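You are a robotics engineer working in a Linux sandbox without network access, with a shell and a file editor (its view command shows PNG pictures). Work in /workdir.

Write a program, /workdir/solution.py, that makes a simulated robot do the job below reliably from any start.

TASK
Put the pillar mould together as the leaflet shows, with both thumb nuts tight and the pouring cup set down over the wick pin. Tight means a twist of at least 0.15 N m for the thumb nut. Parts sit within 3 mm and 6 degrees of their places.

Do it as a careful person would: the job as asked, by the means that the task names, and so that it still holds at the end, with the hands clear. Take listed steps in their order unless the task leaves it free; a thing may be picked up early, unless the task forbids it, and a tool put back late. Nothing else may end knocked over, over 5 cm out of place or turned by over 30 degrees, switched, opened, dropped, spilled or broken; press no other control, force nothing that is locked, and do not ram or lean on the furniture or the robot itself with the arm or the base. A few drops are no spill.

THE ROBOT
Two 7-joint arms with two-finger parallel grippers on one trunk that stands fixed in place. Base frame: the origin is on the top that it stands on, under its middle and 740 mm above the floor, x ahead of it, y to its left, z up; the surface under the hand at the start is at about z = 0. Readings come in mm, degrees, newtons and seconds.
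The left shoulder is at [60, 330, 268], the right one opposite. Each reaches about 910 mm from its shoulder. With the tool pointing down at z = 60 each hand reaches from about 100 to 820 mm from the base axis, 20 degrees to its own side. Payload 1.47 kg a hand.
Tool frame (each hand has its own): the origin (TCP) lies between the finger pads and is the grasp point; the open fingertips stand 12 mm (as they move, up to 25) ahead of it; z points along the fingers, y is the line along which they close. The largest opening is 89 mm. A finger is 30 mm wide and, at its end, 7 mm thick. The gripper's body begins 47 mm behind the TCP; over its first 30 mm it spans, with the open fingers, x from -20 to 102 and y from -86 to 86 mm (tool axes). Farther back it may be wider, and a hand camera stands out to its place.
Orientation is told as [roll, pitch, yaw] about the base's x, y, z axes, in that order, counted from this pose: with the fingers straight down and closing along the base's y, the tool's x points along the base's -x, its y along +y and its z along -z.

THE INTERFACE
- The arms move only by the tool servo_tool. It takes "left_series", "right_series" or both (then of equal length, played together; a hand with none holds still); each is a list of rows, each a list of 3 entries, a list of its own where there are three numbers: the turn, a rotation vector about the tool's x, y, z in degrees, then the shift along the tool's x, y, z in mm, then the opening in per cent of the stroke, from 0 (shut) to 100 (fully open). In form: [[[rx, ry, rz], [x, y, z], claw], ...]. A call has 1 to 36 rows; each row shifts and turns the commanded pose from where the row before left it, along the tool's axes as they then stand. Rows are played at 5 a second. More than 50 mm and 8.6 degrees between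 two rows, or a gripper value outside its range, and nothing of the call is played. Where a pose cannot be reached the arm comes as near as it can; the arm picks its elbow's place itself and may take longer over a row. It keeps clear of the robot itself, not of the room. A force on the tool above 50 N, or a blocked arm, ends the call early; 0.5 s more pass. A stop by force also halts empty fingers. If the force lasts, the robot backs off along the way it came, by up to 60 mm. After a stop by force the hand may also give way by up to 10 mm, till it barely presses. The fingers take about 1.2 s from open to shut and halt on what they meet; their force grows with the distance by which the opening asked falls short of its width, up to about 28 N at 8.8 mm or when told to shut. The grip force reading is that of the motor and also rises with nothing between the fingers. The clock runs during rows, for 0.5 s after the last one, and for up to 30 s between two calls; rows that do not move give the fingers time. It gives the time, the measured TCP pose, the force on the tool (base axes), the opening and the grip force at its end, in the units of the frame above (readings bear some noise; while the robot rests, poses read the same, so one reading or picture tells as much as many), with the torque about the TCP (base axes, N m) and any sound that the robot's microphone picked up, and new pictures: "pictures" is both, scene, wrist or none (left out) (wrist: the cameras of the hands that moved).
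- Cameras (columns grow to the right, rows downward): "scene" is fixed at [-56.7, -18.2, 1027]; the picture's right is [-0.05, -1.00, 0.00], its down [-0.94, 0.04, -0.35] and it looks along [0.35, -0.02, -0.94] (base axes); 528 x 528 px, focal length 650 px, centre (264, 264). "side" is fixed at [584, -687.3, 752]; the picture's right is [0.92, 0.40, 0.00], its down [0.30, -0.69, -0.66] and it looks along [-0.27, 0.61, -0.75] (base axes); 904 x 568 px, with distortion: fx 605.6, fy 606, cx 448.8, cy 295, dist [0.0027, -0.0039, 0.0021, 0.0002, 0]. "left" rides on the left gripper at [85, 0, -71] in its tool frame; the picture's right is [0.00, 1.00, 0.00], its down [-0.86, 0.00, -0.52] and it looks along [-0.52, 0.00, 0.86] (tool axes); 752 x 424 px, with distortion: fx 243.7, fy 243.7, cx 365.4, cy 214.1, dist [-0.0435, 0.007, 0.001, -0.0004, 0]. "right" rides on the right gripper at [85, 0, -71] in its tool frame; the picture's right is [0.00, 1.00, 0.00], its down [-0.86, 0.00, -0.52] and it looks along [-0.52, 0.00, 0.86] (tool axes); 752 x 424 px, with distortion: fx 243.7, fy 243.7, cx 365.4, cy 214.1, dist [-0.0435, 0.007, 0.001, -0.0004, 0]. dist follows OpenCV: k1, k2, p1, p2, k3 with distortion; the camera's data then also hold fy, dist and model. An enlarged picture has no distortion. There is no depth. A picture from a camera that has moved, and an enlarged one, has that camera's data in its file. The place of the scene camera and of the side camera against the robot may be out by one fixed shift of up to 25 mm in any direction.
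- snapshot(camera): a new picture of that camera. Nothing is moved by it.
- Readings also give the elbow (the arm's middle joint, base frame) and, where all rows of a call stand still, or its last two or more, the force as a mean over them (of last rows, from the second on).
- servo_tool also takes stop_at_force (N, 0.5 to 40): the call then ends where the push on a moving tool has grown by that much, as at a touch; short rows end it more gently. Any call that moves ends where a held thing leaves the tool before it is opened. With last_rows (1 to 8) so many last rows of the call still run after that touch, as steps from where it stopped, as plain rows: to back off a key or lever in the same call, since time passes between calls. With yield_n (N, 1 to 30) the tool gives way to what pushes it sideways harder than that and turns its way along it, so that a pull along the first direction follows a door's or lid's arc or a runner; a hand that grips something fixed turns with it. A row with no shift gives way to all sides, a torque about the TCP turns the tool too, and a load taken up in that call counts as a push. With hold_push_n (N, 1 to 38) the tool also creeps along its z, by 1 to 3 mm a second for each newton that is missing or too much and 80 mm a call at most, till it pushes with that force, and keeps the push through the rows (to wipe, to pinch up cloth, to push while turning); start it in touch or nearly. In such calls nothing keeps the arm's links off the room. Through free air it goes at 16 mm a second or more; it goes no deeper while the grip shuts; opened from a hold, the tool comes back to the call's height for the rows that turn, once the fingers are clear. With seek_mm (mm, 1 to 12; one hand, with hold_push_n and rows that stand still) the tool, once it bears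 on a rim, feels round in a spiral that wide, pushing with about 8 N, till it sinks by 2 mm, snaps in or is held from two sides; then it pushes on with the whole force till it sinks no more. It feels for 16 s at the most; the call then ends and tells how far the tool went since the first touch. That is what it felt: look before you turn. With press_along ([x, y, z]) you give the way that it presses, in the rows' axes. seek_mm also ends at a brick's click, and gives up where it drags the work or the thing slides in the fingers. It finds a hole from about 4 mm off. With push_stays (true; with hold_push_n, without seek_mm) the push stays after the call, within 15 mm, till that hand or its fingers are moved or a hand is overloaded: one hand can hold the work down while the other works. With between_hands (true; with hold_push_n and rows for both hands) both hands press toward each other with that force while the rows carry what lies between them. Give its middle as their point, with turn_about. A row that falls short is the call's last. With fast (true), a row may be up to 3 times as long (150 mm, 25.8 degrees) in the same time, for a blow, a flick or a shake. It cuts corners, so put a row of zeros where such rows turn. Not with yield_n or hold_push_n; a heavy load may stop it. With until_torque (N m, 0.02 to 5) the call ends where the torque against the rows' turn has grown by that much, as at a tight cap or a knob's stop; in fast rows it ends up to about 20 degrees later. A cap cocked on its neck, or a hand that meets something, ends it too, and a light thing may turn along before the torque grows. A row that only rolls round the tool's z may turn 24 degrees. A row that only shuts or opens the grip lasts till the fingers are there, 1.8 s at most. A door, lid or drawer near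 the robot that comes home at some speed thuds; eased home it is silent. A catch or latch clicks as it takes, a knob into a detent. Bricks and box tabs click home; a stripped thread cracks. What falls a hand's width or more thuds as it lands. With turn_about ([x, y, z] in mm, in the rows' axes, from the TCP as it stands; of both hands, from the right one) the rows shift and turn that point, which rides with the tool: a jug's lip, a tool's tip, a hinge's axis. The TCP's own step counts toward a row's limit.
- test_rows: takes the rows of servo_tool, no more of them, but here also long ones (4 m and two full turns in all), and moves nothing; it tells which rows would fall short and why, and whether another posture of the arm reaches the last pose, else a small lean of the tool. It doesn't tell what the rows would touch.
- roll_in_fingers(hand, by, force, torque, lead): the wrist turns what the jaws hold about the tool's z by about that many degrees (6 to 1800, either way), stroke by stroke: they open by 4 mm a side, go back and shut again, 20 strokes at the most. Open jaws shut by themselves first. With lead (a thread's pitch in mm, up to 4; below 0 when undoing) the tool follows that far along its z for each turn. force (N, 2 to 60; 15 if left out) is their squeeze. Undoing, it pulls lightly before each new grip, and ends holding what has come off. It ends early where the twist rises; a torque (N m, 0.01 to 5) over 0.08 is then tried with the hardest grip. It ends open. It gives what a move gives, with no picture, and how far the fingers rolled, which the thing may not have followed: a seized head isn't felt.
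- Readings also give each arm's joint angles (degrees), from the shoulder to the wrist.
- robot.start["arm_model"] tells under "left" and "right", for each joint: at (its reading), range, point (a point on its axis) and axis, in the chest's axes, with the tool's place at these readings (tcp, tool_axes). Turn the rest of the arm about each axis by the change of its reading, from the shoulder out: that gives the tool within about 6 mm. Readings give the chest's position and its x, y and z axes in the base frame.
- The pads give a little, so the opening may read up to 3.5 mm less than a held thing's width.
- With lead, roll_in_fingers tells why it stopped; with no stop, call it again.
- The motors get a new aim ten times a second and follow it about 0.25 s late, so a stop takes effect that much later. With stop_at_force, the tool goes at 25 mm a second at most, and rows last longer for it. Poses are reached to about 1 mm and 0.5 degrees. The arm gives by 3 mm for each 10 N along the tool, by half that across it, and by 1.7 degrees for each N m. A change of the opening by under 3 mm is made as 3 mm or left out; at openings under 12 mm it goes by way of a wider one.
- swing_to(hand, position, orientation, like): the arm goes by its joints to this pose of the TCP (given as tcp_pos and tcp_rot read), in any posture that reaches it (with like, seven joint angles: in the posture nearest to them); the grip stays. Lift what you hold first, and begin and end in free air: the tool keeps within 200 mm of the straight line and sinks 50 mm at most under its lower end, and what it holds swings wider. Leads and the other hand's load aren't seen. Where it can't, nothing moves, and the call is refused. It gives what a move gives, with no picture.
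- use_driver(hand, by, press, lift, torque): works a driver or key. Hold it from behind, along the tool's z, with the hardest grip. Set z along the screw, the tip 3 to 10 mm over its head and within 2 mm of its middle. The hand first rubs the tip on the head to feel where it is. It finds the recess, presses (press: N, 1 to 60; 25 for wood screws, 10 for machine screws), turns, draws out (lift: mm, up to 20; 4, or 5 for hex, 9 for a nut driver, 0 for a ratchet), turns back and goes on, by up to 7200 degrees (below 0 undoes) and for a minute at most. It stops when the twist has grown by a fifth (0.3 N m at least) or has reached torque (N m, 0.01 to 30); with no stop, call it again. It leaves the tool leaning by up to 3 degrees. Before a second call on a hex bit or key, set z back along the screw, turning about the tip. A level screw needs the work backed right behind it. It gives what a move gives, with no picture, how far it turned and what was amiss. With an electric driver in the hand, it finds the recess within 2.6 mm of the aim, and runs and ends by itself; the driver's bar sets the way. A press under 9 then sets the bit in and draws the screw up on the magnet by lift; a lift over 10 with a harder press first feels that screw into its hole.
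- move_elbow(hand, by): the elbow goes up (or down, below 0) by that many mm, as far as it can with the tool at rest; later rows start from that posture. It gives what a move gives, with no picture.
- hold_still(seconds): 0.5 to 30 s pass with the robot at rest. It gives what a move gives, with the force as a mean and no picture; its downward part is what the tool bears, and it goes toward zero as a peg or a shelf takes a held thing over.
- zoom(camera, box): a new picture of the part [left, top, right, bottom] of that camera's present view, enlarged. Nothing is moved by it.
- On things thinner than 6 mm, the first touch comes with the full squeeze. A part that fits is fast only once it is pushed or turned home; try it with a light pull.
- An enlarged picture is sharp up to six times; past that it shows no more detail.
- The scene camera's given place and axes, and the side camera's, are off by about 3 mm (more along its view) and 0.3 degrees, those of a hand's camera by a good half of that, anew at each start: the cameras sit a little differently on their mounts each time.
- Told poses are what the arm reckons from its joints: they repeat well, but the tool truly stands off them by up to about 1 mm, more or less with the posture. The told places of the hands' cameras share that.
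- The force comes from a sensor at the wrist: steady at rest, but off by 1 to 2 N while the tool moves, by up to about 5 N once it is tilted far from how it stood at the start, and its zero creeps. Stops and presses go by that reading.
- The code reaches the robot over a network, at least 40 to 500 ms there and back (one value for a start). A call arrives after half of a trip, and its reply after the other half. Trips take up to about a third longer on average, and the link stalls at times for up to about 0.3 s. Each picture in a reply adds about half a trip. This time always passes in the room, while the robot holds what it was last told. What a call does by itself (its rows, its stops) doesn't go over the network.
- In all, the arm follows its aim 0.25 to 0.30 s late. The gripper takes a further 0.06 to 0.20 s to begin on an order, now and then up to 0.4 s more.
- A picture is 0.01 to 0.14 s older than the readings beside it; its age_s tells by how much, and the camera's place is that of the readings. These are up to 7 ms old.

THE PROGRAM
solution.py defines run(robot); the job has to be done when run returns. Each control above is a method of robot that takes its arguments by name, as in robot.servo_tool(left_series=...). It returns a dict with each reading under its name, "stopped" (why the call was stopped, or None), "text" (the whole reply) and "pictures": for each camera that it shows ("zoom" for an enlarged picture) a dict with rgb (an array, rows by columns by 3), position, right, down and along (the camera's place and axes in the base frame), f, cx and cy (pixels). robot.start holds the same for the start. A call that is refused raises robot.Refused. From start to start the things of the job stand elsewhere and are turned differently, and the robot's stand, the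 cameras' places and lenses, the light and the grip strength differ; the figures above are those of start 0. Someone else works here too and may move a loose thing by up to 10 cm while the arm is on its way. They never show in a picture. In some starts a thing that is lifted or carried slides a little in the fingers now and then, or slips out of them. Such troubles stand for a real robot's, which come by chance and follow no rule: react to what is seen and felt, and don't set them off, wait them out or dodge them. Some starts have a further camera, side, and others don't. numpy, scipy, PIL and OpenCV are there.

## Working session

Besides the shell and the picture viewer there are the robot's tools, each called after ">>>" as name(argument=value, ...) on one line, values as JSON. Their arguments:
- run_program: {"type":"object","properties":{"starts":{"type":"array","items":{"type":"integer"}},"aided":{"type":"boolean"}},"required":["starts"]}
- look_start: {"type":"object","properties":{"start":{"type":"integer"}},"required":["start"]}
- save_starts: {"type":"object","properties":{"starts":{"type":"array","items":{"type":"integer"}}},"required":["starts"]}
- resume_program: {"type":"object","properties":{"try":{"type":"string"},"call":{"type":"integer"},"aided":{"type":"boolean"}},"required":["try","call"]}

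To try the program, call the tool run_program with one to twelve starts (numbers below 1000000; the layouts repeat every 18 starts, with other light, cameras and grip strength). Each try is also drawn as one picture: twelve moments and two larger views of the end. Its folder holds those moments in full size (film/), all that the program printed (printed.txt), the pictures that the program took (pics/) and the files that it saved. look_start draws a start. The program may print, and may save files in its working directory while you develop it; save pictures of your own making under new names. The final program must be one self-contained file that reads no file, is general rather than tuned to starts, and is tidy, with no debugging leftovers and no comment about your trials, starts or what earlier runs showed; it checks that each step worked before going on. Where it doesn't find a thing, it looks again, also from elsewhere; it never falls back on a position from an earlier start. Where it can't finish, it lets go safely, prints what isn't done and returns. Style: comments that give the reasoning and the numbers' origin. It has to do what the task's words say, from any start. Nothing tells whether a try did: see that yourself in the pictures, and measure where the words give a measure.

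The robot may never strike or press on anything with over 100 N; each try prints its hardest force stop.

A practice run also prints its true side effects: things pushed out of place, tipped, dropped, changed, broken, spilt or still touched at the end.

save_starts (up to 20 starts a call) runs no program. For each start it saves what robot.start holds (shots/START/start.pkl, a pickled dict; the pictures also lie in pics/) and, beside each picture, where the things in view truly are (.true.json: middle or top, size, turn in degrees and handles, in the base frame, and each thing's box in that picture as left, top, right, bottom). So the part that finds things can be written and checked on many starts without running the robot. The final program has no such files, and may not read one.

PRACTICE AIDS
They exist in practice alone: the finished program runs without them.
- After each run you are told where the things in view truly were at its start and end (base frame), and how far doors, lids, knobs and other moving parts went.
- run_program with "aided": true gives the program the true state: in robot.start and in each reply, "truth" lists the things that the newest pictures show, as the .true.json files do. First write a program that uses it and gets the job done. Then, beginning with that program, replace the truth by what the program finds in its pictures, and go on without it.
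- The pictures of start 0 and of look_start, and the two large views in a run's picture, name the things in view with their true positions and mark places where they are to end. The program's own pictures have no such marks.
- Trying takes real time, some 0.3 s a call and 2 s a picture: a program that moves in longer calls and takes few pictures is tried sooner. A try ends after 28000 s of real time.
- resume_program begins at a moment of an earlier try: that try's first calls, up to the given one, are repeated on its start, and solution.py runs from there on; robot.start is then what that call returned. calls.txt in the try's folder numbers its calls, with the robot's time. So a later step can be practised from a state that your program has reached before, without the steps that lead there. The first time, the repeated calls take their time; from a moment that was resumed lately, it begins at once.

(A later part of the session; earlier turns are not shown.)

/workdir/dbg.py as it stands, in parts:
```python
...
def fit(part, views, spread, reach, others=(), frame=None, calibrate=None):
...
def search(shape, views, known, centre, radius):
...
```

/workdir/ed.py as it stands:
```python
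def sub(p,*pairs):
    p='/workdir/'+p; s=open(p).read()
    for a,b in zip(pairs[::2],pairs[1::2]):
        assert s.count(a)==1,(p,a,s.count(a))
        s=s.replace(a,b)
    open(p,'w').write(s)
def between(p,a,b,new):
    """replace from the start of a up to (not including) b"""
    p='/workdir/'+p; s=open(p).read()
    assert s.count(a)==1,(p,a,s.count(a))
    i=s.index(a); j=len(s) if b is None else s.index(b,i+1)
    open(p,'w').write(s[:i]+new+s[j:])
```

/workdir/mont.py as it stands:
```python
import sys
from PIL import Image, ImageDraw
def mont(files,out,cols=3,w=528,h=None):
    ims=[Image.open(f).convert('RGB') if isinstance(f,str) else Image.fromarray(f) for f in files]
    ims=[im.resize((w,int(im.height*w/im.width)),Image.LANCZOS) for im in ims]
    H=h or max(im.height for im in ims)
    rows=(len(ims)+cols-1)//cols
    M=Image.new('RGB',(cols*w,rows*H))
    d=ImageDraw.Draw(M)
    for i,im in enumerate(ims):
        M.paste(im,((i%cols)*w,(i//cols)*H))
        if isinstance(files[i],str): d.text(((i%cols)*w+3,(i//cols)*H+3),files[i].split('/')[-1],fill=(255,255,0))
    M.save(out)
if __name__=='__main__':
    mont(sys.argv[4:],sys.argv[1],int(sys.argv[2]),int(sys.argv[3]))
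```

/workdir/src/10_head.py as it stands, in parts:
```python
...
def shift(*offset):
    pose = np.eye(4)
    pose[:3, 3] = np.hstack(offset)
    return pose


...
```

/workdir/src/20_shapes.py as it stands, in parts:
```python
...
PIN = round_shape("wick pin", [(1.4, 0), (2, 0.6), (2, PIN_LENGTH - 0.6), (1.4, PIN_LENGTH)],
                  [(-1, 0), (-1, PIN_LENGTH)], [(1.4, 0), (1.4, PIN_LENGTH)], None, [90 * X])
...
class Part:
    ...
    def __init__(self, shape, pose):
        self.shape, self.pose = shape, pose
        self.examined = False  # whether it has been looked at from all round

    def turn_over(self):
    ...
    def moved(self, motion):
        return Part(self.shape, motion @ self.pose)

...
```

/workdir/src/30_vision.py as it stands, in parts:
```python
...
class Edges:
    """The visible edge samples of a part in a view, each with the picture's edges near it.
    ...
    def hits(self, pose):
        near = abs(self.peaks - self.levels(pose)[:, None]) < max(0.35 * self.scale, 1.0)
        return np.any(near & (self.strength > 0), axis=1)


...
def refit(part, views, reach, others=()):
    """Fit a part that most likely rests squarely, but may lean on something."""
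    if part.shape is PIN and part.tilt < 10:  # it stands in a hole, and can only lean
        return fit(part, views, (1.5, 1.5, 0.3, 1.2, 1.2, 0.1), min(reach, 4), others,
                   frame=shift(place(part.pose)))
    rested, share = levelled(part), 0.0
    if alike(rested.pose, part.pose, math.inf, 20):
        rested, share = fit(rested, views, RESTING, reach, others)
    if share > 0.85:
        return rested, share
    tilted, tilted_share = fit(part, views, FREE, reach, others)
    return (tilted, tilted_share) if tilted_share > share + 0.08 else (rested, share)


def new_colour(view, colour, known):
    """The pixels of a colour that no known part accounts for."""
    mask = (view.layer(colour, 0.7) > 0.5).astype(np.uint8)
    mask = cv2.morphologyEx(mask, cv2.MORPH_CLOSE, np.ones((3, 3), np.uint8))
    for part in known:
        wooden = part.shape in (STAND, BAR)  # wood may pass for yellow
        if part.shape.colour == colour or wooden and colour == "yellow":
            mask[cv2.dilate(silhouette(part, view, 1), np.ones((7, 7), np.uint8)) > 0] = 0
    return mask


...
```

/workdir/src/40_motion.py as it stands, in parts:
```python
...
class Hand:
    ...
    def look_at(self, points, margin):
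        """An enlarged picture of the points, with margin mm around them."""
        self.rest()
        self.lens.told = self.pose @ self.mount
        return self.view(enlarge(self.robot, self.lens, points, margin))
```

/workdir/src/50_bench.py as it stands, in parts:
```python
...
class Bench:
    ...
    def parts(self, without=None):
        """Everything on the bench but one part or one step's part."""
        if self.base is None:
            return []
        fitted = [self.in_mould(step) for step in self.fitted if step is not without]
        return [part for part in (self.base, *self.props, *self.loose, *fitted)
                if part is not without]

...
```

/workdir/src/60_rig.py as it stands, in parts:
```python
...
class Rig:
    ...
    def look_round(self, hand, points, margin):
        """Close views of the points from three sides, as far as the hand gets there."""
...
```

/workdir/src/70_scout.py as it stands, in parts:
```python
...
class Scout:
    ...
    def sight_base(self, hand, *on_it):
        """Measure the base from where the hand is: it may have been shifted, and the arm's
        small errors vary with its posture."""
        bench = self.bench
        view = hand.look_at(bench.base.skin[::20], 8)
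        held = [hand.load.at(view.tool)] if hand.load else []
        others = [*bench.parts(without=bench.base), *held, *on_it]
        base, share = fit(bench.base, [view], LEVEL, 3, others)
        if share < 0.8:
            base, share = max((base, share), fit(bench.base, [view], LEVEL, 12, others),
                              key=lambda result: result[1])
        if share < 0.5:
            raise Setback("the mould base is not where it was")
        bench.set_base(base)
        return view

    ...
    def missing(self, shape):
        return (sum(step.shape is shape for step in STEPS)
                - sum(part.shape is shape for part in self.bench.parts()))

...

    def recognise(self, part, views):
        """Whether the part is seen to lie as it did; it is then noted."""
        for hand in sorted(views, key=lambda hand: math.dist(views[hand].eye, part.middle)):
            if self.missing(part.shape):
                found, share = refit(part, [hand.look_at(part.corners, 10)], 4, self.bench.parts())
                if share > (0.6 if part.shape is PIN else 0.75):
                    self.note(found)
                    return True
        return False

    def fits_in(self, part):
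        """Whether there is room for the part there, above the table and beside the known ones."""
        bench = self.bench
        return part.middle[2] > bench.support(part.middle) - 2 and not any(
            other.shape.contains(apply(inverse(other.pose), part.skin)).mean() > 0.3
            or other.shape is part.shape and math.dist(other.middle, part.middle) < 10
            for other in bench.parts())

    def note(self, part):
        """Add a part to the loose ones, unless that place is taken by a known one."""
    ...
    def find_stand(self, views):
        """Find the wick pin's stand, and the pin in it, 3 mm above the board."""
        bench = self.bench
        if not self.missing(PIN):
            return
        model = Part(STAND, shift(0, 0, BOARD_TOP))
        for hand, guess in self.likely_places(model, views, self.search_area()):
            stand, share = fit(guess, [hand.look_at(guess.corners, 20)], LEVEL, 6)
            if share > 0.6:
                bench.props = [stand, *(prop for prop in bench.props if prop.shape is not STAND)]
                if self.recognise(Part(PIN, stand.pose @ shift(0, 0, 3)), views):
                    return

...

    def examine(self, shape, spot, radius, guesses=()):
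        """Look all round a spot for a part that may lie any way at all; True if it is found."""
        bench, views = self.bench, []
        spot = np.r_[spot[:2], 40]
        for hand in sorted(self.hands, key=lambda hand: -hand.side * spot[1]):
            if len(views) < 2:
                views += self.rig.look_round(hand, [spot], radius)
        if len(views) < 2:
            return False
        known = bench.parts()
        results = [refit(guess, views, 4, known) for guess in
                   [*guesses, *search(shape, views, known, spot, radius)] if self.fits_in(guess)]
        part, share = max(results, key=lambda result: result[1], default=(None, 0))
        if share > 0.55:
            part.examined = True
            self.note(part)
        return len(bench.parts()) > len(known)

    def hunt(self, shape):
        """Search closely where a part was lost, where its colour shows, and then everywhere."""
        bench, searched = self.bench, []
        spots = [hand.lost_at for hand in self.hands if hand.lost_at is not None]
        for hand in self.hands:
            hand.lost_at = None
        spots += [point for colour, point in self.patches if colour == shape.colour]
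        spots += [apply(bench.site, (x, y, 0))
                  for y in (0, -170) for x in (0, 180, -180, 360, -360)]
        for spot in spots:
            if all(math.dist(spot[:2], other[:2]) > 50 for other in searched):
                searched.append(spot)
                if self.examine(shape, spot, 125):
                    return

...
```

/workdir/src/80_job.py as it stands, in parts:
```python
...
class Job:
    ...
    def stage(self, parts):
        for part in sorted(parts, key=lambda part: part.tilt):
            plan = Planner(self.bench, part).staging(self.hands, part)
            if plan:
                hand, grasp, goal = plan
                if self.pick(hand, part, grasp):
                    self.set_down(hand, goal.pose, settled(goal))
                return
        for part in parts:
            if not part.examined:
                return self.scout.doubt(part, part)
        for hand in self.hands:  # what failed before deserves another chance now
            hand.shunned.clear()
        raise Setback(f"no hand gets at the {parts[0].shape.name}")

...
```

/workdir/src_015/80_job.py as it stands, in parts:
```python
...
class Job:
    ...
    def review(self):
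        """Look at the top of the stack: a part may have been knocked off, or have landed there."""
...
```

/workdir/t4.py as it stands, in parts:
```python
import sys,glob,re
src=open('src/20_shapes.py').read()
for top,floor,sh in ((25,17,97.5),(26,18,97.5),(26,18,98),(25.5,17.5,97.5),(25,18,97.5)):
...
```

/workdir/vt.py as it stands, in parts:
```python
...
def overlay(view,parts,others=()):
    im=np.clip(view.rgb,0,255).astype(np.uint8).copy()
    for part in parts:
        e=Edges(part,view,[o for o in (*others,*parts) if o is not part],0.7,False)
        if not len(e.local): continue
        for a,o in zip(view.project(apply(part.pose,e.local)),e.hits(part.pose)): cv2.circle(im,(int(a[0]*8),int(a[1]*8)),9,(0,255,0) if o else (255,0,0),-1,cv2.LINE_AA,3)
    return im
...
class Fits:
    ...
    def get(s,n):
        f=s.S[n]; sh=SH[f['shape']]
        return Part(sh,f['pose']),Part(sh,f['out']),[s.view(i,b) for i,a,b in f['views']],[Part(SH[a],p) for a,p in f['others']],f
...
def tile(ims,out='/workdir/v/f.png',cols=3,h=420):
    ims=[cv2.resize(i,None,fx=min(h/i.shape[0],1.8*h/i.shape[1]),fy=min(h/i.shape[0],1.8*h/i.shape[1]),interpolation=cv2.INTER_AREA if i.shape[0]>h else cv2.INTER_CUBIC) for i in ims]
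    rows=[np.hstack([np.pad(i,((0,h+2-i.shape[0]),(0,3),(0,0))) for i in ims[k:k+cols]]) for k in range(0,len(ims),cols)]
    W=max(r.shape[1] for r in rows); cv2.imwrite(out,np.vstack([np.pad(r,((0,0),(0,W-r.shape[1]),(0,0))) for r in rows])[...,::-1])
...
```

View /workdir/v/f.png

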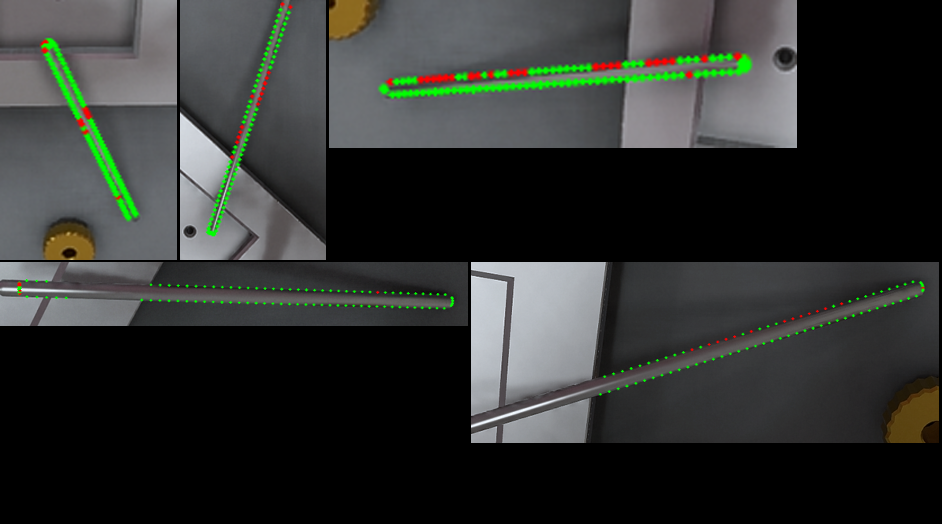

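```bash
cd /workdir && ./L 18_12 "fit(59|6[0-9]|7[0-2]) " 130 | grep -v "tilt 90.0. share 0.[0-4]"; ./L 18_13 "fit(6[0-9]|7[0-6]) " 130| grep -v "tilt 90.0. share 0.[0-4]"; cat > t10.py <<'EOF'
from vt import *
ims=[]
for r,n in (('18_12',59),('18_13',61)):
    a,b,views,others,f=Fits(r).get(n)
    for v in views: ims.append(overlay(v,[b],others))
tile(ims,cols=3,h=300)
EOF
python3 t10.py
```

```text
   fit59 SEARCH wick pin at (346,89,40) r125 3 views 8 guesses cpu 1.3 truth [([341.0, 23.0, 37.0], -2.0, 90)]
   fit60 examine<hunt wick pin (342.47,45.39,35.68) yaw 177.88 tilt 90.16 share 0.70 moved (-0.7,0.8,0.6) (-0.2,0.0,-0.4)
   fit61 examine<hunt wick pin (341.90,44.76,35.00) yaw 173.97 tilt 94.90 share 0.79 moved (-1.3,0.2,-0.0) (1.5,-0.0,0.0)
   fit62 examine<hunt wick pin (341.94,30.15,35.80) yaw -1.70 tilt 89.87 share 0.72 moved (-0.7,-1.5,-0.7) (-0.1,0.0,1.1)
   fit63 examine<hunt wick pin (341.54,28.78,34.20) yaw -5.63 tilt 91.19 share 0.75 moved (-1.1,-2.8,-2.3) (-0.7,0.0,0.5)
   fit64 examine<hunt wick pin (342.46,45.30,35.67) yaw 177.89 tilt 90.10 share 0.70 moved (-0.6,1.1,1.2) (-0.1,0.0,0.4)
   fit65 examine<hunt wick pin (342.44,45.64,35.77) yaw 174.34 tilt 92.20 share 0.69 moved (-0.6,1.5,1.3) (-0.7,0.0,-0.1)
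   fit66 examine<hunt wick pin (341.95,30.20,35.73) yaw -2.18 tilt 90.14 share 0.73 moved (-0.8,-0.5,1.1) (-0.1,0.0,-0.2)
   fit67 examine<hunt wick pin (341.84,30.57,35.25) yaw -4.30 tilt 92.87 share 0.75 moved (-0.9,-0.2,0.6) (1.0,0.0,0.5)
   fit68 confirm<pick wick pin (340.28,45.71,35.12) yaw 179.11 tilt 90.01 share 0.85 moved (-1.6,1.0,0.1) (0.0,-0.0,0.6)
   fit70 find_base<recover mould base (364.19,80.20,69.67) yaw -90.27 tilt 0.09 share 0.98 moved (0.6,0.4,0.2) (-0.1,-0.0,-0.3)
   fit71 recognise<survey mould half (253.73,204.80,49.32) yaw 62.19 tilt 0.06 share 0.92 moved (-0.1,-0.0,0.2) (-0.1,-0.0,-0.0)
   fit72 recognise<survey mould half (270.88,26.98,49.65) yaw 122.92 tilt 0.12 share 0.98 moved (-0.1,-0.0,0.1) (-0.1,0.0,0.0)
   fit60 inspect<recover wick pin (363.11,-118.83,72.72) yaw -90.39 tilt 4.73 share 0.09 moved (-0.6,0.0,-1.8) (-2.5,-4.0,-0.0)
   fit61 SEARCH wick pin at (402,-5,40) r125 3 views 8 guesses cpu 1.4 truth [([362.0, -2.0, 25.0], -55.0, 103)]
   fit62 examine<hunt wick pin (366.34,1.89,25.93) yaw -61.06 tilt 90.00 share 0.53 moved (-1.1,-0.2,-1.0) (-0.0,0.0,0.6)
   fit63 examine<hunt wick pin (366.18,1.99,27.90) yaw -34.87 tilt 104.50 share 0.61 moved (-1.3,-0.1,1.0) (0.0,-0.0,-0.0)
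   fit64 examine<hunt wick pin (355.49,-4.00,24.35) yaw -60.75 tilt 90.04 share 0.56 moved (-3.0,-0.2,-1.9) (-0.0,0.0,1.8)
   fit65 examine<hunt wick pin (358.28,-2.27,25.49) yaw -7.46 tilt 75.79 share 0.61 moved (-0.2,1.5,-0.8) (-1.0,1.5,0.6)
   fit66 examine<hunt wick pin (354.65,-4.33,22.95) yaw 119.61 tilt 89.99 share 0.52 moved (-2.4,0.0,0.4) (0.0,-0.0,1.9)
   fit67 examine<hunt wick pin (358.24,-2.28,25.49) yaw 83.54 tilt 75.69 share 0.62 moved (1.2,2.1,2.9) (-0.7,1.1,0.5)
   fit68 examine<hunt wick pin (353.66,-5.01,23.93) yaw 119.52 tilt 89.98 share 0.54 moved (0.5,0.8,-1.3) (0.0,-0.0,1.8)
   fit69 examine<hunt wick pin (354.57,-4.30,24.57) yaw 129.19 tilt 75.34 share 0.65 moved (1.4,1.5,-0.7) (1.7,-3.5,0.6)
   fit70 examine<hunt wick pin (346.72,-8.49,22.22) yaw 36.96 tilt 75.85 share 0.59 moved (-3.4,-1.3,0.9) (-4.1,6.4,2.0)
   fit71 examine<hunt wick pin (541.37,-55.54,5.47) yaw -0.29 tilt 90.00 share 0.50 moved (-1.3,-1.2,0.7) (0.0,0.0,-1.2)
   fit72 examine<hunt wick pin (541.34,-52.96,5.58) yaw -0.55 tilt 89.67 share 0.50 moved (-1.4,1.4,0.8) (-3.2,0.0,-1.3)
   fit73 examine<hunt wick pin (371.93,5.34,23.96) yaw -60.43 tilt 90.03 share 0.62 moved (0.3,1.1,-1.3) (0.0,-0.0,0.8)
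   fit74 examine<hunt wick pin (374.54,6.45,30.22) yaw -48.45 tilt 103.99 share 0.63 moved (2.9,2.2,4.9) (1.8,-3.2,-0.5)
   fit75 examine<hunt wick pin (352.32,-5.72,22.62) yaw -60.05 tilt 89.95 share 0.55 moved (-1.7,-1.2,1.0) (0.0,-0.0,0.5)
   fit76 examine<hunt wick pin (354.53,-4.29,24.54) yaw 5.43 tilt 75.29 share 0.64 moved (0.5,0.3,2.9) (1.8,-3.0,-0.7)
```

View /workdir/v/f.png

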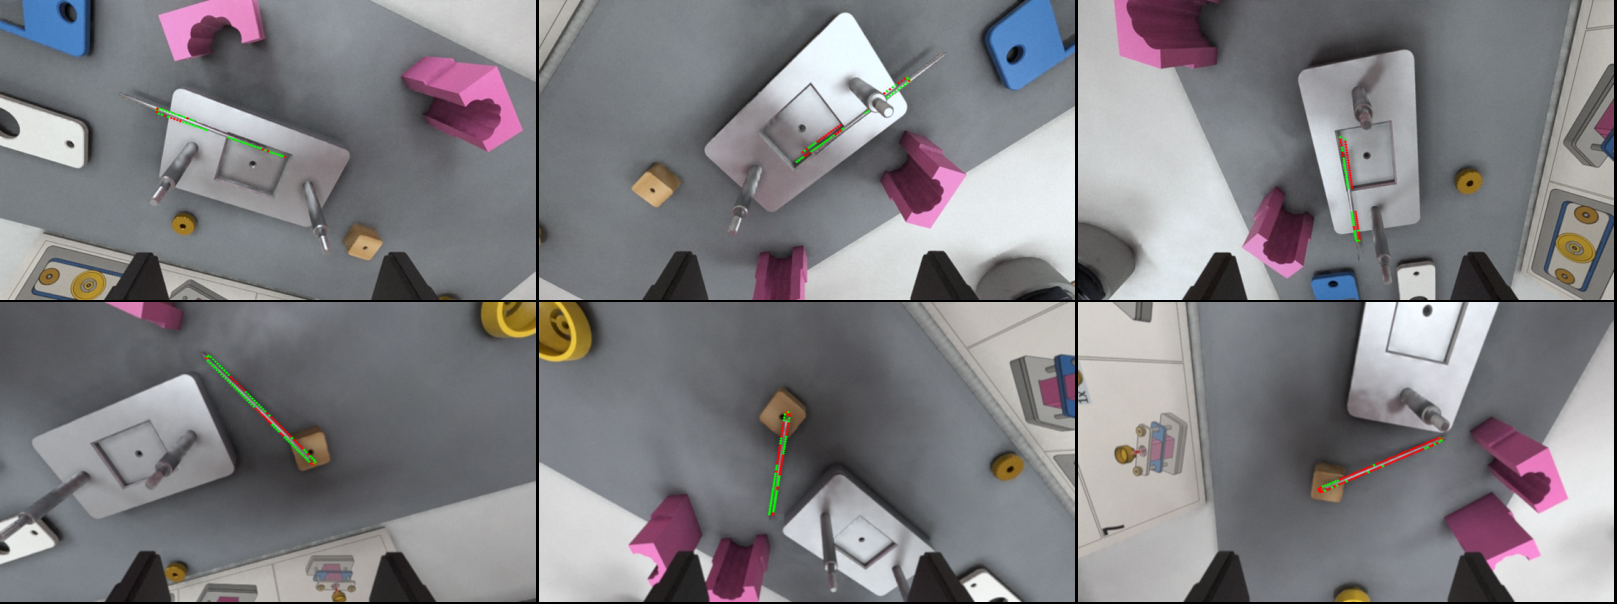

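```bash
cd /workdir && cat > e.py <<'EOF'
from ed import *
V='src/30_vision.py'; S='src/70_scout.py'; J='src/80_job.py'; R='src/60_rig.py'
sub('src/20_shapes.py','''        self.examined = False  # whether it has been looked at from all round
''','''        self.views = []  # from all round, if it took such to make out how it lies
''')
sub(V,'''    if share > 0.85:
        return rested, share
''','''    if share > 0.85 or part.shape is PIN and len(views) < 2:  # one view leaves a rod's tilt open
        return rested, share
''','''def new_colour(view, colour, known):''','''def slid_along(pin, views, others):
    """The pin slid along itself to where most of it shows, since its sides cannot tell that."""
    def evidence(guess):
        return sum((Edges(guess, view, others, 0.7, False).hits(guess.pose) - 0.5).sum()
                   for view in views)

    return max((pin.moved(shift(way * pin.axis)) for way in range(-36, 37, 3)), key=evidence)


def new_colour(view, colour, known):''')
between(S,'    def recognise(self','    def fits_in(','''    def review(self, part, views, reach):
        """A part's pose after new views, and the share of its edges that these bear out."""
        others = self.bench.parts(without=part)
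        found, share = refit(part, part.views + views, reach, others)
        if part.views:
            found.views, share = part.views, fit(found, views, (0.5,) * 6, 1.8, others)[1]
        return found, share

    def recognise(self, part, views):
        """Whether the part is seen to lie as it did; it is then noted."""
        for hand in sorted(views, key=lambda hand: math.dist(views[hand].eye, part.middle)):
            if self.missing(part.shape):
                found, share = self.review(part, [hand.look_at(part.corners, 10)], 4)
                if share > (0.6 if part.shape is PIN else 0.75):
                    self.note(found)
                    return True
        return False

''')
between(S,'    def examine(self','    def hunt(','''    def examine(self, shape, spot, radius, guesses=()):
        """Look all round a spot for a part that may lie any way at all, and then all round
        what is found there, more closely. True if that shows the part."""
        known, points, margin = self.bench.parts(), [np.r_[spot[:2], 40]], radius
        for least_share in (0.5, 0.6):
            spot, views = np.mean(points, axis=0), []
            for hand in sorted(self.hands, key=lambda hand: -hand.side * spot[1]):
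                if len(views) < 2:
                    views += self.rig.look_round(hand, points, margin)
            if len(views) < 2:
                return False
            guesses = [*guesses, *search(shape, views, known, spot, radius)]
            part, share = max((refit(guess, views, 4, known) for guess in guesses
                               if self.fits_in(guess)), key=lambda result: result[1],
                              default=(None, 0))
            if share < least_share:
                return False
            if shape is PIN:
                part, _ = refit(slid_along(part, views, known), views, 2, known)
            points, margin, radius, guesses = part.corners, 25, shape.radius + 25, [part]
        part.views = views
        self.note(part)
        return part in self.bench.loose

''')
sub(S,'''        bench = self.bench
        found, share = refit(part, views, reach, bench.parts(without=part))
        if share > (0.5 if part.examined or part.shape is PIN else 0.72):
''','''        found, share = self.review(part, views, reach)
        if share > (0.5 if part.views or part.shape is PIN else 0.72):
''','''        if share > 0.6:
            self.note(part)
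        return False''','''        if share > 0.6:
            self.note(part)
        return False''')
sub(J,'if not part.examined:','if not part.views:')
EOF
python3 e.py && grep -n examined src/* dbg.py drop.py; ./D '{"wick pin":1}' 0.5 1
```

```text
2465 lines
```

>>> run_program(starts=[12,13,16,21,22,23], aided=true)

```text
start 12: the program ran to its end; ended at 332 s after 251 calls; force stops 0; side effects: none; picture: runs/019_start12/film.png
truly, at the start (base frame, mm): wick pin middle [413.0, 230.0, 75.0], turned -90.0 degrees; mould half middle [270.0, 27.0, 49.0], turned 123.0 degrees; mould half middle [253.0, 205.0, 49.0], turned 62.0 degrees; clamp collar middle [298.0, -140.0, 21.0], turned -90.0 degrees; top plate middle [403.0, -140.0, 21.0], turned -90.0 degrees; pouring cup middle [478.0, 404.0, 25.0], turned 75.0 degrees; thumb nut middle [461.0, 31.0, 16.0], turned -3.0 degrees; thumb nut middle [331.0, -247.0, 16.0], turned 114.0 degrees; mould base middle [363.0, 80.0, 70.0], turned -90.0 degrees; grey work board middle [373.0, 80.0, 17.0], turned -90.0 degrees; pillar mould leaflet middle [640.0, 80.0, 133.0], turned -90.0 degrees
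truly, at the end (base frame, mm): wick pin middle [413.0, 191.0, 27.0], turned 103.0 degrees; mould half middle [270.0, 27.0, 49.0], turned 123.0 degrees; mould half middle [253.0, 205.0, 49.0], turned 62.0 degrees; clamp collar middle [298.0, -140.0, 21.0], turned -90.0 degrees; top plate middle [403.0, -140.0, 21.0], turned -90.0 degrees; pouring cup middle [478.0, 404.0, 25.0], turned 75.0 degrees; thumb nut middle [461.0, 31.0, 16.0], turned -3.0 degrees; thumb nut middle [331.0, -247.0, 16.0], turned 114.0 degrees
DROP wick pin at [381.  96. 295.]
Setback while trying to fit the wick pin: the wick pin is not on its seat.
Setback while trying to fit the wick pin: no hand gets at the wick pin.
Setback while trying to fit the wick pin: no hand gets at the wick pin.
Setback while trying to fit the wick pin: no hand gets at the wick pin.
Setback while trying to fit the wick pin: no hand gets at the wick pin.
Setback while trying to fit the wick pin: no hand gets at the wick pin.
Setback while trying to fit the wick pin: no hand gets at the wick pin.
Setback while trying to fit the wick pin: no hand gets at the wick pin.
Setback while trying to fit the wick pin: no hand gets at the wick pin.
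Giving up: too many setbacks. Not done: fit the wick pin, fit the first mould half, fit the second mould half, fit the clamp collar, fit the top plate, fit the first thumb nut, tighten the first thumb nut, fit the second thumb nut, tighten the second thumb nut, fit the pouring cup, check the wick pin.
cpu 41 pictures 173 calls 251

start 13: the program ran to its end; ended at 983 s after 710 calls; force stops 0; side effects: none; picture: runs/019_start13/film.png
truly, at the start (base frame, mm): wick pin middle [413.0, 30.0, 75.0], turned -90.0 degrees; mould half middle [250.0, 44.0, 49.0], turned -134.0 degrees; mould half middle [261.0, -30.0, 49.0], turned 138.0 degrees; clamp collar middle [298.0, -340.0, 21.0], turned -90.0 degrees; top plate middle [403.0, -340.0, 21.0], turned -90.0 degrees; pouring cup middle [356.0, 197.0, 25.0], turned -131.0 degrees; thumb nut middle [514.0, -170.0, 16.0], turned -23.0 degrees; thumb nut middle [531.0, -376.0, 16.0], turned 132.0 degrees; pillar mould leaflet middle [640.0, -120.0, 133.0], turned -90.0 degrees; mould base middle [363.0, -120.0, 70.0], turned -90.0 degrees; grey work board middle [373.0, -120.0, 17.0], turned -90.0 degrees
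truly, at the end (base frame, mm): wick pin middle [364.0, -121.0, 75.0], turned 16.0 degrees; mould half middle [250.0, 44.0, 49.0], turned -134.0 degrees; mould half middle [261.0, -30.0, 49.0], turned 138.0 degrees; clamp collar middle [298.0, -340.0, 21.0], turned -90.0 degrees; top plate middle [403.0, -340.0, 21.0], turned -90.0 degrees; pouring cup middle [356.0, 197.0, 25.0], turned -131.0 degrees; thumb nut middle [514.0, -170.0, 16.0], turned -23.0 degrees; thumb nut middle [531.0, -376.0, 16.0], turned 132.0 degrees
DROP wick pin at [ 384. -125.  296.]
Setback while trying to fit the wick pin: the wick pin is not on its seat.
Setback while trying to fit the wick pin: the wick pin is not on its seat.
Setback while trying to fit the wick pin: the mould base is not where it was.
Setback while trying to fit the wick pin: the mould base is not where it was.
Setback while trying to fit the wick pin: the mould base is not where it was.
Setback while trying to fit the wick pin: the wick pin has slipped out of the fingers.
Setback while trying to fit the wick pin: the mould base is not where it was.
Setback while trying to fit the wick pin: the mould base is not where it was.
The mould is put together, both nuts are tight and the cup is on.
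cpu 139 pictures 341 calls 710

start 16: the program ran to its end; ended at 354 s after 252 calls; force stops 0; side effects: none; picture: runs/019_start16/film.png
truly, at the start (base frame, mm): wick pin middle [363.0, 130.0, 75.0], turned -90.0 degrees; mould half middle [205.0, 46.0, 49.0], turned 154.0 degrees; mould half middle [186.0, 189.0, 49.0], turned -45.0 degrees; clamp collar middle [248.0, -240.0, 21.0], turned -90.0 degrees; top plate middle [353.0, -240.0, 21.0], turned -90.0 degrees; pouring cup middle [410.0, 225.0, 25.0], turned -105.0 degrees; thumb nut middle [447.0, -15.0, 16.0], turned 105.0 degrees; thumb nut middle [471.0, -273.0, 16.0], turned 17.0 degrees; pillar mould leaflet middle [601.0, -59.0, 133.0], turned -90.0 degrees; mould base middle [313.0, -20.0, 70.0], turned -90.0 degrees; grey work board middle [323.0, -20.0, 17.0], turned -90.0 degrees
truly, at the end (base frame, mm): wick pin middle [294.0, 108.0, 11.0], turned -117.0 degrees; mould half middle [205.0, 46.0, 49.0], turned 154.0 degrees; mould half middle [186.0, 189.0, 49.0], turned -45.0 degrees; clamp collar middle [248.0, -240.0, 21.0], turned -90.0 degrees; top plate middle [353.0, -240.0, 21.0], turned -90.0 degrees; pouring cup middle [410.0, 225.0, 25.0], turned -105.0 degrees; thumb nut middle [447.0, -15.0, 16.0], turned 105.0 degrees; thumb nut middle [471.0, -273.0, 16.0], turned 17.0 degrees
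DROP wick pin at [343.  69. 296.]
Setback while trying to fit the wick pin: the wick pin has slipped out of the fingers.
Setback while trying to fit the wick pin: no hand gets at the wick pin.
Setback while trying to fit the wick pin: no hand gets at the wick pin.
Setback while trying to fit the wick pin: no hand gets at the wick pin.
Setback while trying to fit the wick pin: no hand gets at the wick pin.
Setback while trying to fit the wick pin: no hand gets at the wick pin.
Setback while trying to fit the wick pin: no hand gets at the wick pin.
Setback while trying to fit the wick pin: no hand gets at the wick pin.
Setback while trying to fit the wick pin: no hand gets at the wick pin.
Giving up: too many setbacks. Not done: fit the wick pin, fit the first mould half, fit the second mould half, fit the clamp collar, fit the top plate, fit the first thumb nut, tighten the first thumb nut, fit the second thumb nut, tighten the second thumb nut, fit the pouring cup, check the wick pin.
cpu 46 pictures 167 calls 252

start 21: the program ran to its end; ended at 299 s after 241 calls; force stops 0; side effects: none; picture: runs/019_start21/film.png
truly, at the start (base frame, mm): wick pin middle [413.0, 230.0, 75.0], turned -90.0 degrees; mould half middle [259.0, 242.0, 49.0], turned 48.0 degrees; mould half middle [250.0, 321.0, 49.0], turned -33.0 degrees; clamp collar middle [298.0, -140.0, 21.0], turned -90.0 degrees; top plate middle [403.0, -140.0, 21.0], turned -90.0 degrees; pouring cup middle [330.0, 325.0, 25.0], turned -125.0 degrees; thumb nut middle [499.0, -26.0, 16.0], turned 152.0 degrees; thumb nut middle [531.0, -190.0, 16.0], turned -22.0 degrees; mould base middle [363.0, 80.0, 70.0], turned -90.0 degrees; grey work board middle [373.0, 80.0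, 17.0], turned -90.0 degrees; pillar mould leaflet middle [644.0, 102.0, 133.0], turned -91.0 degrees
truly, at the end (base frame, mm): wick pin middle [437.0, 185.0, 11.0], turned 166.0 degrees; mould half middle [259.0, 242.0, 49.0], turned 48.0 degrees; mould half middle [250.0, 321.0, 49.0], turned -33.0 degrees; clamp collar middle [298.0, -140.0, 21.0], turned -90.0 degrees; top plate middle [403.0, -140.0, 21.0], turned -90.0 degrees; pouring cup middle [330.0, 325.0, 25.0], turned -125.0 degrees; thumb nut middle [499.0, -26.0, 16.0], turned 152.0 degrees; thumb nut middle [531.0, -190.0, 16.0], turned -22.0 degrees
DROP wick pin at [410. 221. 295.]
Setback while trying to fit the wick pin: the wick pin has slipped out of the fingers.
Setback while trying to fit the wick pin: no hand gets at the wick pin.
Setback while trying to fit the wick pin: no hand gets at the wick pin.
Setback while trying to fit the wick pin: no hand gets at the wick pin.
Setback while trying to fit the wick pin: no hand gets at the wick pin.
Setback while trying to fit the wick pin: no hand gets at the wick pin.
Setback while trying to fit the wick pin: no hand gets at the wick pin.
Setback while trying to fit the wick pin: no hand gets at the wick pin.
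Setback while trying to fit the wick pin: no hand gets at the wick pin.
Giving up: too many setbacks. Not done: fit the wick pin, fit the first mould half, fit the second mould half, fit the clamp collar, fit the top plate, fit the first thumb nut, tighten the first thumb nut, fit the second thumb nut, tighten the second thumb nut, fit the pouring cup, check the wick pin.
cpu 40 pictures 166 calls 241

start 22: the program ran to its end; ended at 775 s after 649 calls; force stops 0; side effects: none; picture: runs/019_start22/film.png
truly, at the start (base frame, mm): wick pin middle [413.0, 230.0, 75.0], turned -90.0 degrees; mould half middle [239.0, -8.0, 49.0], turned 100.0 degrees; mould half middle [158.0, 262.0, 11.0], turned 56.0 degrees; clamp collar middle [298.0, -140.0, 21.0], turned -90.0 degrees; top plate middle [403.0, -140.0, 21.0], turned -90.0 degrees; pouring cup middle [401.0, 361.0, 25.0], turned 139.0 degrees; thumb nut middle [452.0, 187.0, 16.0], turned 151.0 degrees; thumb nut middle [460.0, -192.0, 16.0], turned -135.0 degrees; mould base middle [363.0, 80.0, 70.0], turned -90.0 degrees; grey work board middle [373.0, 80.0, 17.0], turned -90.0 degrees; pillar mould leaflet middle [646.0, 83.0, 133.0], turned -92.0 degrees
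truly, at the end (base frame, mm): wick pin middle [396.0, 180.0, 11.0], turned -135.0 degrees; mould half middle [239.0, -8.0, 49.0], turned 100.0 degrees; mould half middle [158.0, 262.0, 11.0], turned 56.0 degrees; clamp collar middle [298.0, -140.0, 21.0], turned -90.0 degrees; top plate middle [403.0, -140.0, 21.0], turned -90.0 degrees; pouring cup middle [401.0, 361.0, 25.0], turned 139.0 degrees; thumb nut middle [452.0, 187.0, 16.0], turned 151.0 degrees; thumb nut middle [460.0, -192.0, 16.0], turned -135.0 degrees
DROP wick pin at [404. 204. 295.]
Setback while trying to fit the wick pin: the wick pin has slipped out of the fingers.
Setback while trying to fit the wick pin: the wick pin is not on its seat.
Setback while trying to fit the wick pin: the fingers did not close on the wick pin.
Setback while trying to fit the wick pin: no hand gets at the wick pin.
Setback while trying to fit the wick pin: no hand gets at the wick pin.
Setback while trying to fit the wick pin: no hand gets at the wick pin.
Setback while trying to fit the wick pin: no hand gets at the wick pin.
Setback while trying to fit the wick pin: no hand gets at the wick pin.
Setback while trying to fit the wick pin: no hand gets at the wick pin.
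Giving up: too many setbacks. Not done: fit the wick pin, fit the first mould half, fit the second mould half, fit the clamp collar, fit the top plate, fit the first thumb nut, tighten the first thumb nut, fit the second thumb nut, tighten the second thumb nut, fit the pouring cup, check the wick pin.
cpu 121 pictures 393 calls 649

start 23: the program ran to its end; ended at 267 s after 185 calls; force stops 0; side effects: none; picture: runs/019_start23/film.png
truly, at the start (base frame, mm): wick pin middle [413.0, 230.0, 75.0], turned -90.0 degrees; mould half middle [250.0, 39.0, 49.0], turned 99.0 degrees; mould half middle [240.0, 387.0, 49.0], turned -125.0 degrees; clamp collar middle [298.0, -140.0, 21.0], turned -90.0 degrees; top plate middle [403.0, -140.0, 21.0], turned -90.0 degrees; pouring cup middle [514.0, 359.0, 25.0], turned 116.0 degrees; thumb nut middle [442.0, 161.0, 16.0], turned -57.0 degrees; thumb nut middle [433.0, -249.0, 16.0], turned -17.0 degrees; pillar mould leaflet middle [650.0, 77.0, 133.0], turned -90.0 degrees; mould base middle [363.0, 80.0, 70.0], turned -90.0 degrees; grey work board middle [373.0, 80.0, 17.0], turned -90.0 degrees
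truly, at the end (base frame, mm): wick pin middle [362.0, 81.0, 75.0], turned 150.0 degrees; mould half middle [250.0, 39.0, 49.0], turned 99.0 degrees; mould half middle [240.0, 387.0, 49.0], turned -125.0 degrees; clamp collar middle [298.0, -140.0, 21.0], turned -90.0 degrees; top plate middle [403.0, -140.0, 21.0], turned -90.0 degrees; pouring cup middle [514.0, 359.0, 25.0], turned 116.0 degrees; thumb nut middle [442.0, 161.0, 16.0], turned -57.0 degrees; thumb nut middle [433.0, -249.0, 16.0], turned -17.0 degrees
DROP wick pin at [397. 184. 296.]
Setback while trying to fit the wick pin: the wick pin has slipped out of the fingers.
The mould is put together, both nuts are tight and the cup is on.
cpu 39 pictures 84 calls 185
```

```bash
cd /workdir && for s in 12 16 21 22; do echo == $s; ./L 19_$s "DROP|STAGING|NOTED (examine|inspect)|did not|not on" 170 | uniq | head -7 ; done; echo; ./L 19_13 "DROP|Setback|STAGING|NOTED (examine|inspect)|sight_base" 170 | sed -n '/DROP/,$p' | head -50
```

```text
== 12
DROP wick pin at [381.  96. 295.]
Setback while trying to fit the wick pin: the wick pin is not on its seat.
   NOTED examine<hunt wick pin (545.43,108.14,9.97) yaw -179.99 tilt 89.97 truth [([413.0, 191.0, 27.0], 103.0, 105)]
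   STAGING wick pin (545.43,108.14,9.97) yaw -179.99 tilt 90.03 -> none cpu 0
   STAGING wick pin (545.85,108.54,11.25) yaw 179.94 tilt 90.19 -> none cpu 0
   STAGING wick pin (545.84,108.55,11.23) yaw 179.92 tilt 90.21 -> none cpu 0
   STAGING wick pin (545.84,108.53,11.26) yaw 179.93 tilt 90.21 -> none cpu 0
== 16
DROP wick pin at [343.  69. 296.]
   NOTED examine<hunt wick pin (294.95,109.10,11.34) yaw -116.50 tilt 89.96 truth [([294.0, 108.0, 11.0], -117.0, 90)]
   STAGING wick pin (294.95,109.10,11.34) yaw -116.50 tilt 90.04 -> right w4 c2.0 wick pin (435.35,-363.54,11.02) yaw 90.00 tilt 90.00 cpu 4
   STAGING wick pin (294.61,108.65,10.01) yaw -116.40 tilt 90.24 -> none cpu 0
   STAGING wick pin (294.79,108.83,10.45) yaw -118.10 tilt 91.15 -> none cpu 0
   STAGING wick pin (294.78,108.77,10.32) yaw -118.02 tilt 91.08 -> none cpu 0
   STAGING wick pin (294.55,108.37,9.23) yaw -116.78 tilt 90.04 -> none cpu 0
== 21
DROP wick pin at [410. 221. 295.]
   NOTED examine<hunt wick pin (437.51,184.40,7.87) yaw 165.61 tilt 89.96 truth [([437.0, 185.0, 11.0], 166.0, 90)]
   STAGING wick pin (437.51,184.40,7.87) yaw 165.61 tilt 90.04 -> none cpu 0
   STAGING wick pin (437.19,184.69,9.89) yaw 165.64 tilt 90.01 -> none cpu 0
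   STAGING wick pin (437.73,184.37,10.37) yaw 166.37 tilt 90.29 -> none cpu 0
   STAGING wick pin (437.75,184.34,10.52) yaw 166.41 tilt 90.27 -> none cpu 0
   STAGING wick pin (437.77,184.34,10.47) yaw 166.37 tilt 90.31 -> none cpu 0
== 22
DROP wick pin at [404. 204. 295.]
   NOTED examine<hunt wick pin (313.77,198.09,11.29) yaw 75.02 tilt 89.87 truth [([313.0, 197.0, 11.0], -105.0, 90)]
Setback while trying to fit the wick pin: the wick pin is not on its seat.
   NOTED examine<hunt wick pin (398.47,183.07,11.02) yaw 44.37 tilt 89.90 truth [([399.0, 183.0, 11.0], 45.0, 90)]
Setback while trying to fit the wick pin: the fingers did not close on the wick pin.
   NOTED examine<hunt wick pin (581.02,-30.54,50.13) yaw 179.01 tilt 89.78 truth [([396.0, 180.0, 11.0], -135.0, 90)]
   STAGING wick pin (581.02,-30.54,50.13) yaw 179.01 tilt 90.22 -> none cpu 1

DROP wick pin at [ 384. -125.  296.]
   fit18 sight_base<inspect mould base (363.80,-118.26,69.50) yaw -90.21 tilt 0.01 share 0.90 moved (-0.2,0.6,0.0) (0.0,-0.0,0.0)
Setback while trying to fit the wick pin: the wick pin is not on its seat.
   fit59 sight_base<inspect mould base (363.83,-118.67,69.50) yaw -90.32 tilt 0.00 share 0.88 moved (-0.3,-0.3,0.0) (0.0,-0.0,-0.1)
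   NOTED examine<hunt wick pin (302.33,-133.11,31.31) yaw -137.96 tilt 70.47 truth [([302.0, -135.0, 31.0], -88.0, 109)]
   fit95 sight_base<inspect mould base (363.82,-118.84,69.50) yaw -90.44 tilt 0.01 share 0.91 moved (-0.0,-0.2,0.0) (0.0,-0.0,-0.1)
Setback while trying to fit the wick pin: the wick pin is not on its seat.
   fit136 sight_base<inspect mould base (364.01,-118.75,69.50) yaw -90.33 tilt 0.00 share 0.90 moved (-0.2,-0.3,-0.0) (0.0,-0.0,-0.1)
   NOTED examine<hunt wick pin (305.53,-138.42,32.01) yaw -113.47 tilt 70.38 truth [([305.0, -140.0, 32.0], 27.0, 110)]
   fit175 sight_base<insert mould base (364.01,-118.75,69.50) yaw -90.33 tilt 0.00 share 0.00 moved (0.0,0.0,0.0) (-0.0,0.0,0.0)
   fit176 sight_base<insert mould base (364.01,-118.75,69.50) yaw -90.33 tilt 0.00 share 0.00 moved (0.0,0.0,0.0) (-0.0,0.0,0.0)
Setback while trying to fit the wick pin: the mould base is not where it was.
   fit220 sight_base<inspect mould base (364.18,-118.65,69.50) yaw -90.32 tilt 0.00 share 0.89 moved (0.1,-0.1,0.0) (0.0,-0.0,-0.1)
   NOTED examine<hunt wick pin (305.33,-137.60,31.76) yaw 87.83 tilt 70.08 truth [([305.0, -139.0, 32.0], 27.0, 110)]
   fit260 sight_base<insert mould base (364.18,-118.65,69.50) yaw -90.32 tilt 0.00 share 0.00 moved (-0.0,0.0,0.0) (-0.0,-0.0,-0.0)
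   fit261 sight_base<insert mould base (364.18,-118.65,69.50) yaw -90.32 tilt 0.00 share 0.00 moved (-0.0,0.0,0.0) (-0.0,-0.0,-0.0)
Setback while trying to fit the wick pin: the mould base is not where it was.
   fit307 sight_base<inspect mould base (364.06,-118.75,69.50) yaw -90.32 tilt 0.00 share 0.87 moved (-0.1,-0.2,0.0) (0.0,-0.0,-0.1)
   NOTED examine<hunt wick pin (305.96,-138.04,31.77) yaw -129.26 tilt 69.87 truth [([305.0, -139.0, 32.0], 29.0, 110)]
   fit340 sight_base<insert mould base (364.06,-118.75,69.50) yaw -90.32 tilt 0.00 share 0.00 moved (0.0,0.0,-0.0) (-0.0,0.0,0.0)
   fit341 sight_base<insert mould base (364.06,-118.75,69.50) yaw -90.32 tilt 0.00 share 0.00 moved (0.0,0.0,-0.0) (-0.0,0.0,0.0)
Setback while trying to fit the wick pin: the mould base is not where it was.
Setback while trying to fit the wick pin: the wick pin has slipped out of the fingers.
   NOTED examine<doubt wick pin (413.97,4.93,36.23) yaw 170.71 tilt 89.39 truth [([413.0, 4.0, 36.0], 175.0, 89)]
   fit413 sight_base<insert mould base (363.05,-118.16,69.50) yaw -90.15 tilt 0.00 share 0.36 moved (-1.1,0.0,-0.0) (-0.0,0.0,0.1)
   fit414 sight_base<insert mould base (363.05,-118.16,69.50) yaw -90.15 tilt 0.00 share 0.36 moved (-1.1,0.0,-0.0) (-0.0,0.0,0.1)
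Setback while trying to fit the wick pin: the mould base is not where it was.
   fit429 sight_base<insert mould base (364.00,-118.55,69.50) yaw -90.22 tilt 0.00 share 0.00 moved (-0.0,0.0,0.0) (0.0,0.0,-0.0)
   fit430 sight_base<insert mould base (364.00,-118.55,69.50) yaw -90.22 tilt 0.00 share 0.00 moved (-0.0,0.0,0.0) (0.0,0.0,-0.0)
Setback while trying to fit the wick pin: the mould base is not where it was.
   fit456 sight_base<insert mould base (363.33,-120.08,69.50) yaw -90.02 tilt 0.01 share 0.97 moved (-0.7,-1.5,-0.0) (-0.0,0.0,0.2)
   fit473 sight_base<insert mould base (363.28,-119.82,69.50) yaw -90.03 tilt 0.01 share 0.96 moved (-0.1,0.3,-0.0) (-0.0,0.0,-0.0)
   fit474 sight_base<inspect mould base (363.13,-119.83,69.50) yaw -90.01 tilt 0.02 share 0.99 moved (-0.2,-0.0,-0.0) (-0.0,0.0,0.0)
```

```bash
cd /workdir && cat t5.py
```

```text
from vt import *
class Fake:
    def __init__(s,n): s.start=dev.start(n)
def world(n):
    job=Job(Fake(n)); b=job.bench; T=dev.truth(n)
    for t in T:
        if t['name']=='mould base': b.set_base(Part(BASE,shift(*t['centre'][:2],9)@turn(Z,t['yaw']))); b.props=[Part(STAND,b.site@shift(-150,50,0))]
    seen=[]
    for t in T:
        sh=SH.get(t['name'])
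        if sh is None or sh is BASE: continue
        p=resting(sh,turn(Z,t['yaw']+(180 if sh is HALF and 0 else 0))@turn(X,t['tilt']),t['centre'],t['foot_top_z'][0] if t['tilt']!=55 else 0)
        b.loose.append(p)
    return job
def gdesc(h,tool): return f"{h.name[0]} at {place(tool).round()} lean {angle_between(tool[:3,2],-Z):.0f} x{heading(tool[:3,0]):.0f}"
if __name__=='__main__':
  for n in map(int,sys.argv[1:]):
    job=world(n); b=job.bench; print('start',n,place(b.base.pose))
    for step in STEPS:
        t=time.process_time()
        for k in range(4):
            parts=[p for p in b.loose if p.shape is step.shape]
            c,h,g,seat,p=job.plan(step,parts)
            if h: break
            p=min(parts,key=lambda p:p.tilt); plan=Planner(b,p).staging(job.hands,p)
            if not plan: print('   NO STAGING',desc(p)); break
            h2,g2,goal=plan; pose=goal.pose
            print(f"   stage {desc(p)}: w{g2.width} c{g2.cost:.1f} {gdesc(h2,p.pose@g2.pose)} -> {gdesc(h2,pose@g2.pose)} tilt {Part(p.shape,pose).tilt:.0f} cpu {time.process_time()-t:.1f}")
            p.pose=settled(goal).pose
        if not h: print('   FAIL',step.name); b.loose.remove(p); b.fitted[step]=job.free_seats(step)[0]; continue
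        if c>12 or time.process_time()-t>3: print(f"  {step.name} cost {c:.1f} gc {g.cost} {gdesc(h,p.pose@g.pose)} -> {gdesc(h,b.base.pose@seat@g.pose)} cpu {time.process_time()-t:.1f}")
        b.loose.remove(p); b.fitted[step]=seat if step.shape is not NUT else shift(0,0,-6.5)@seat
```

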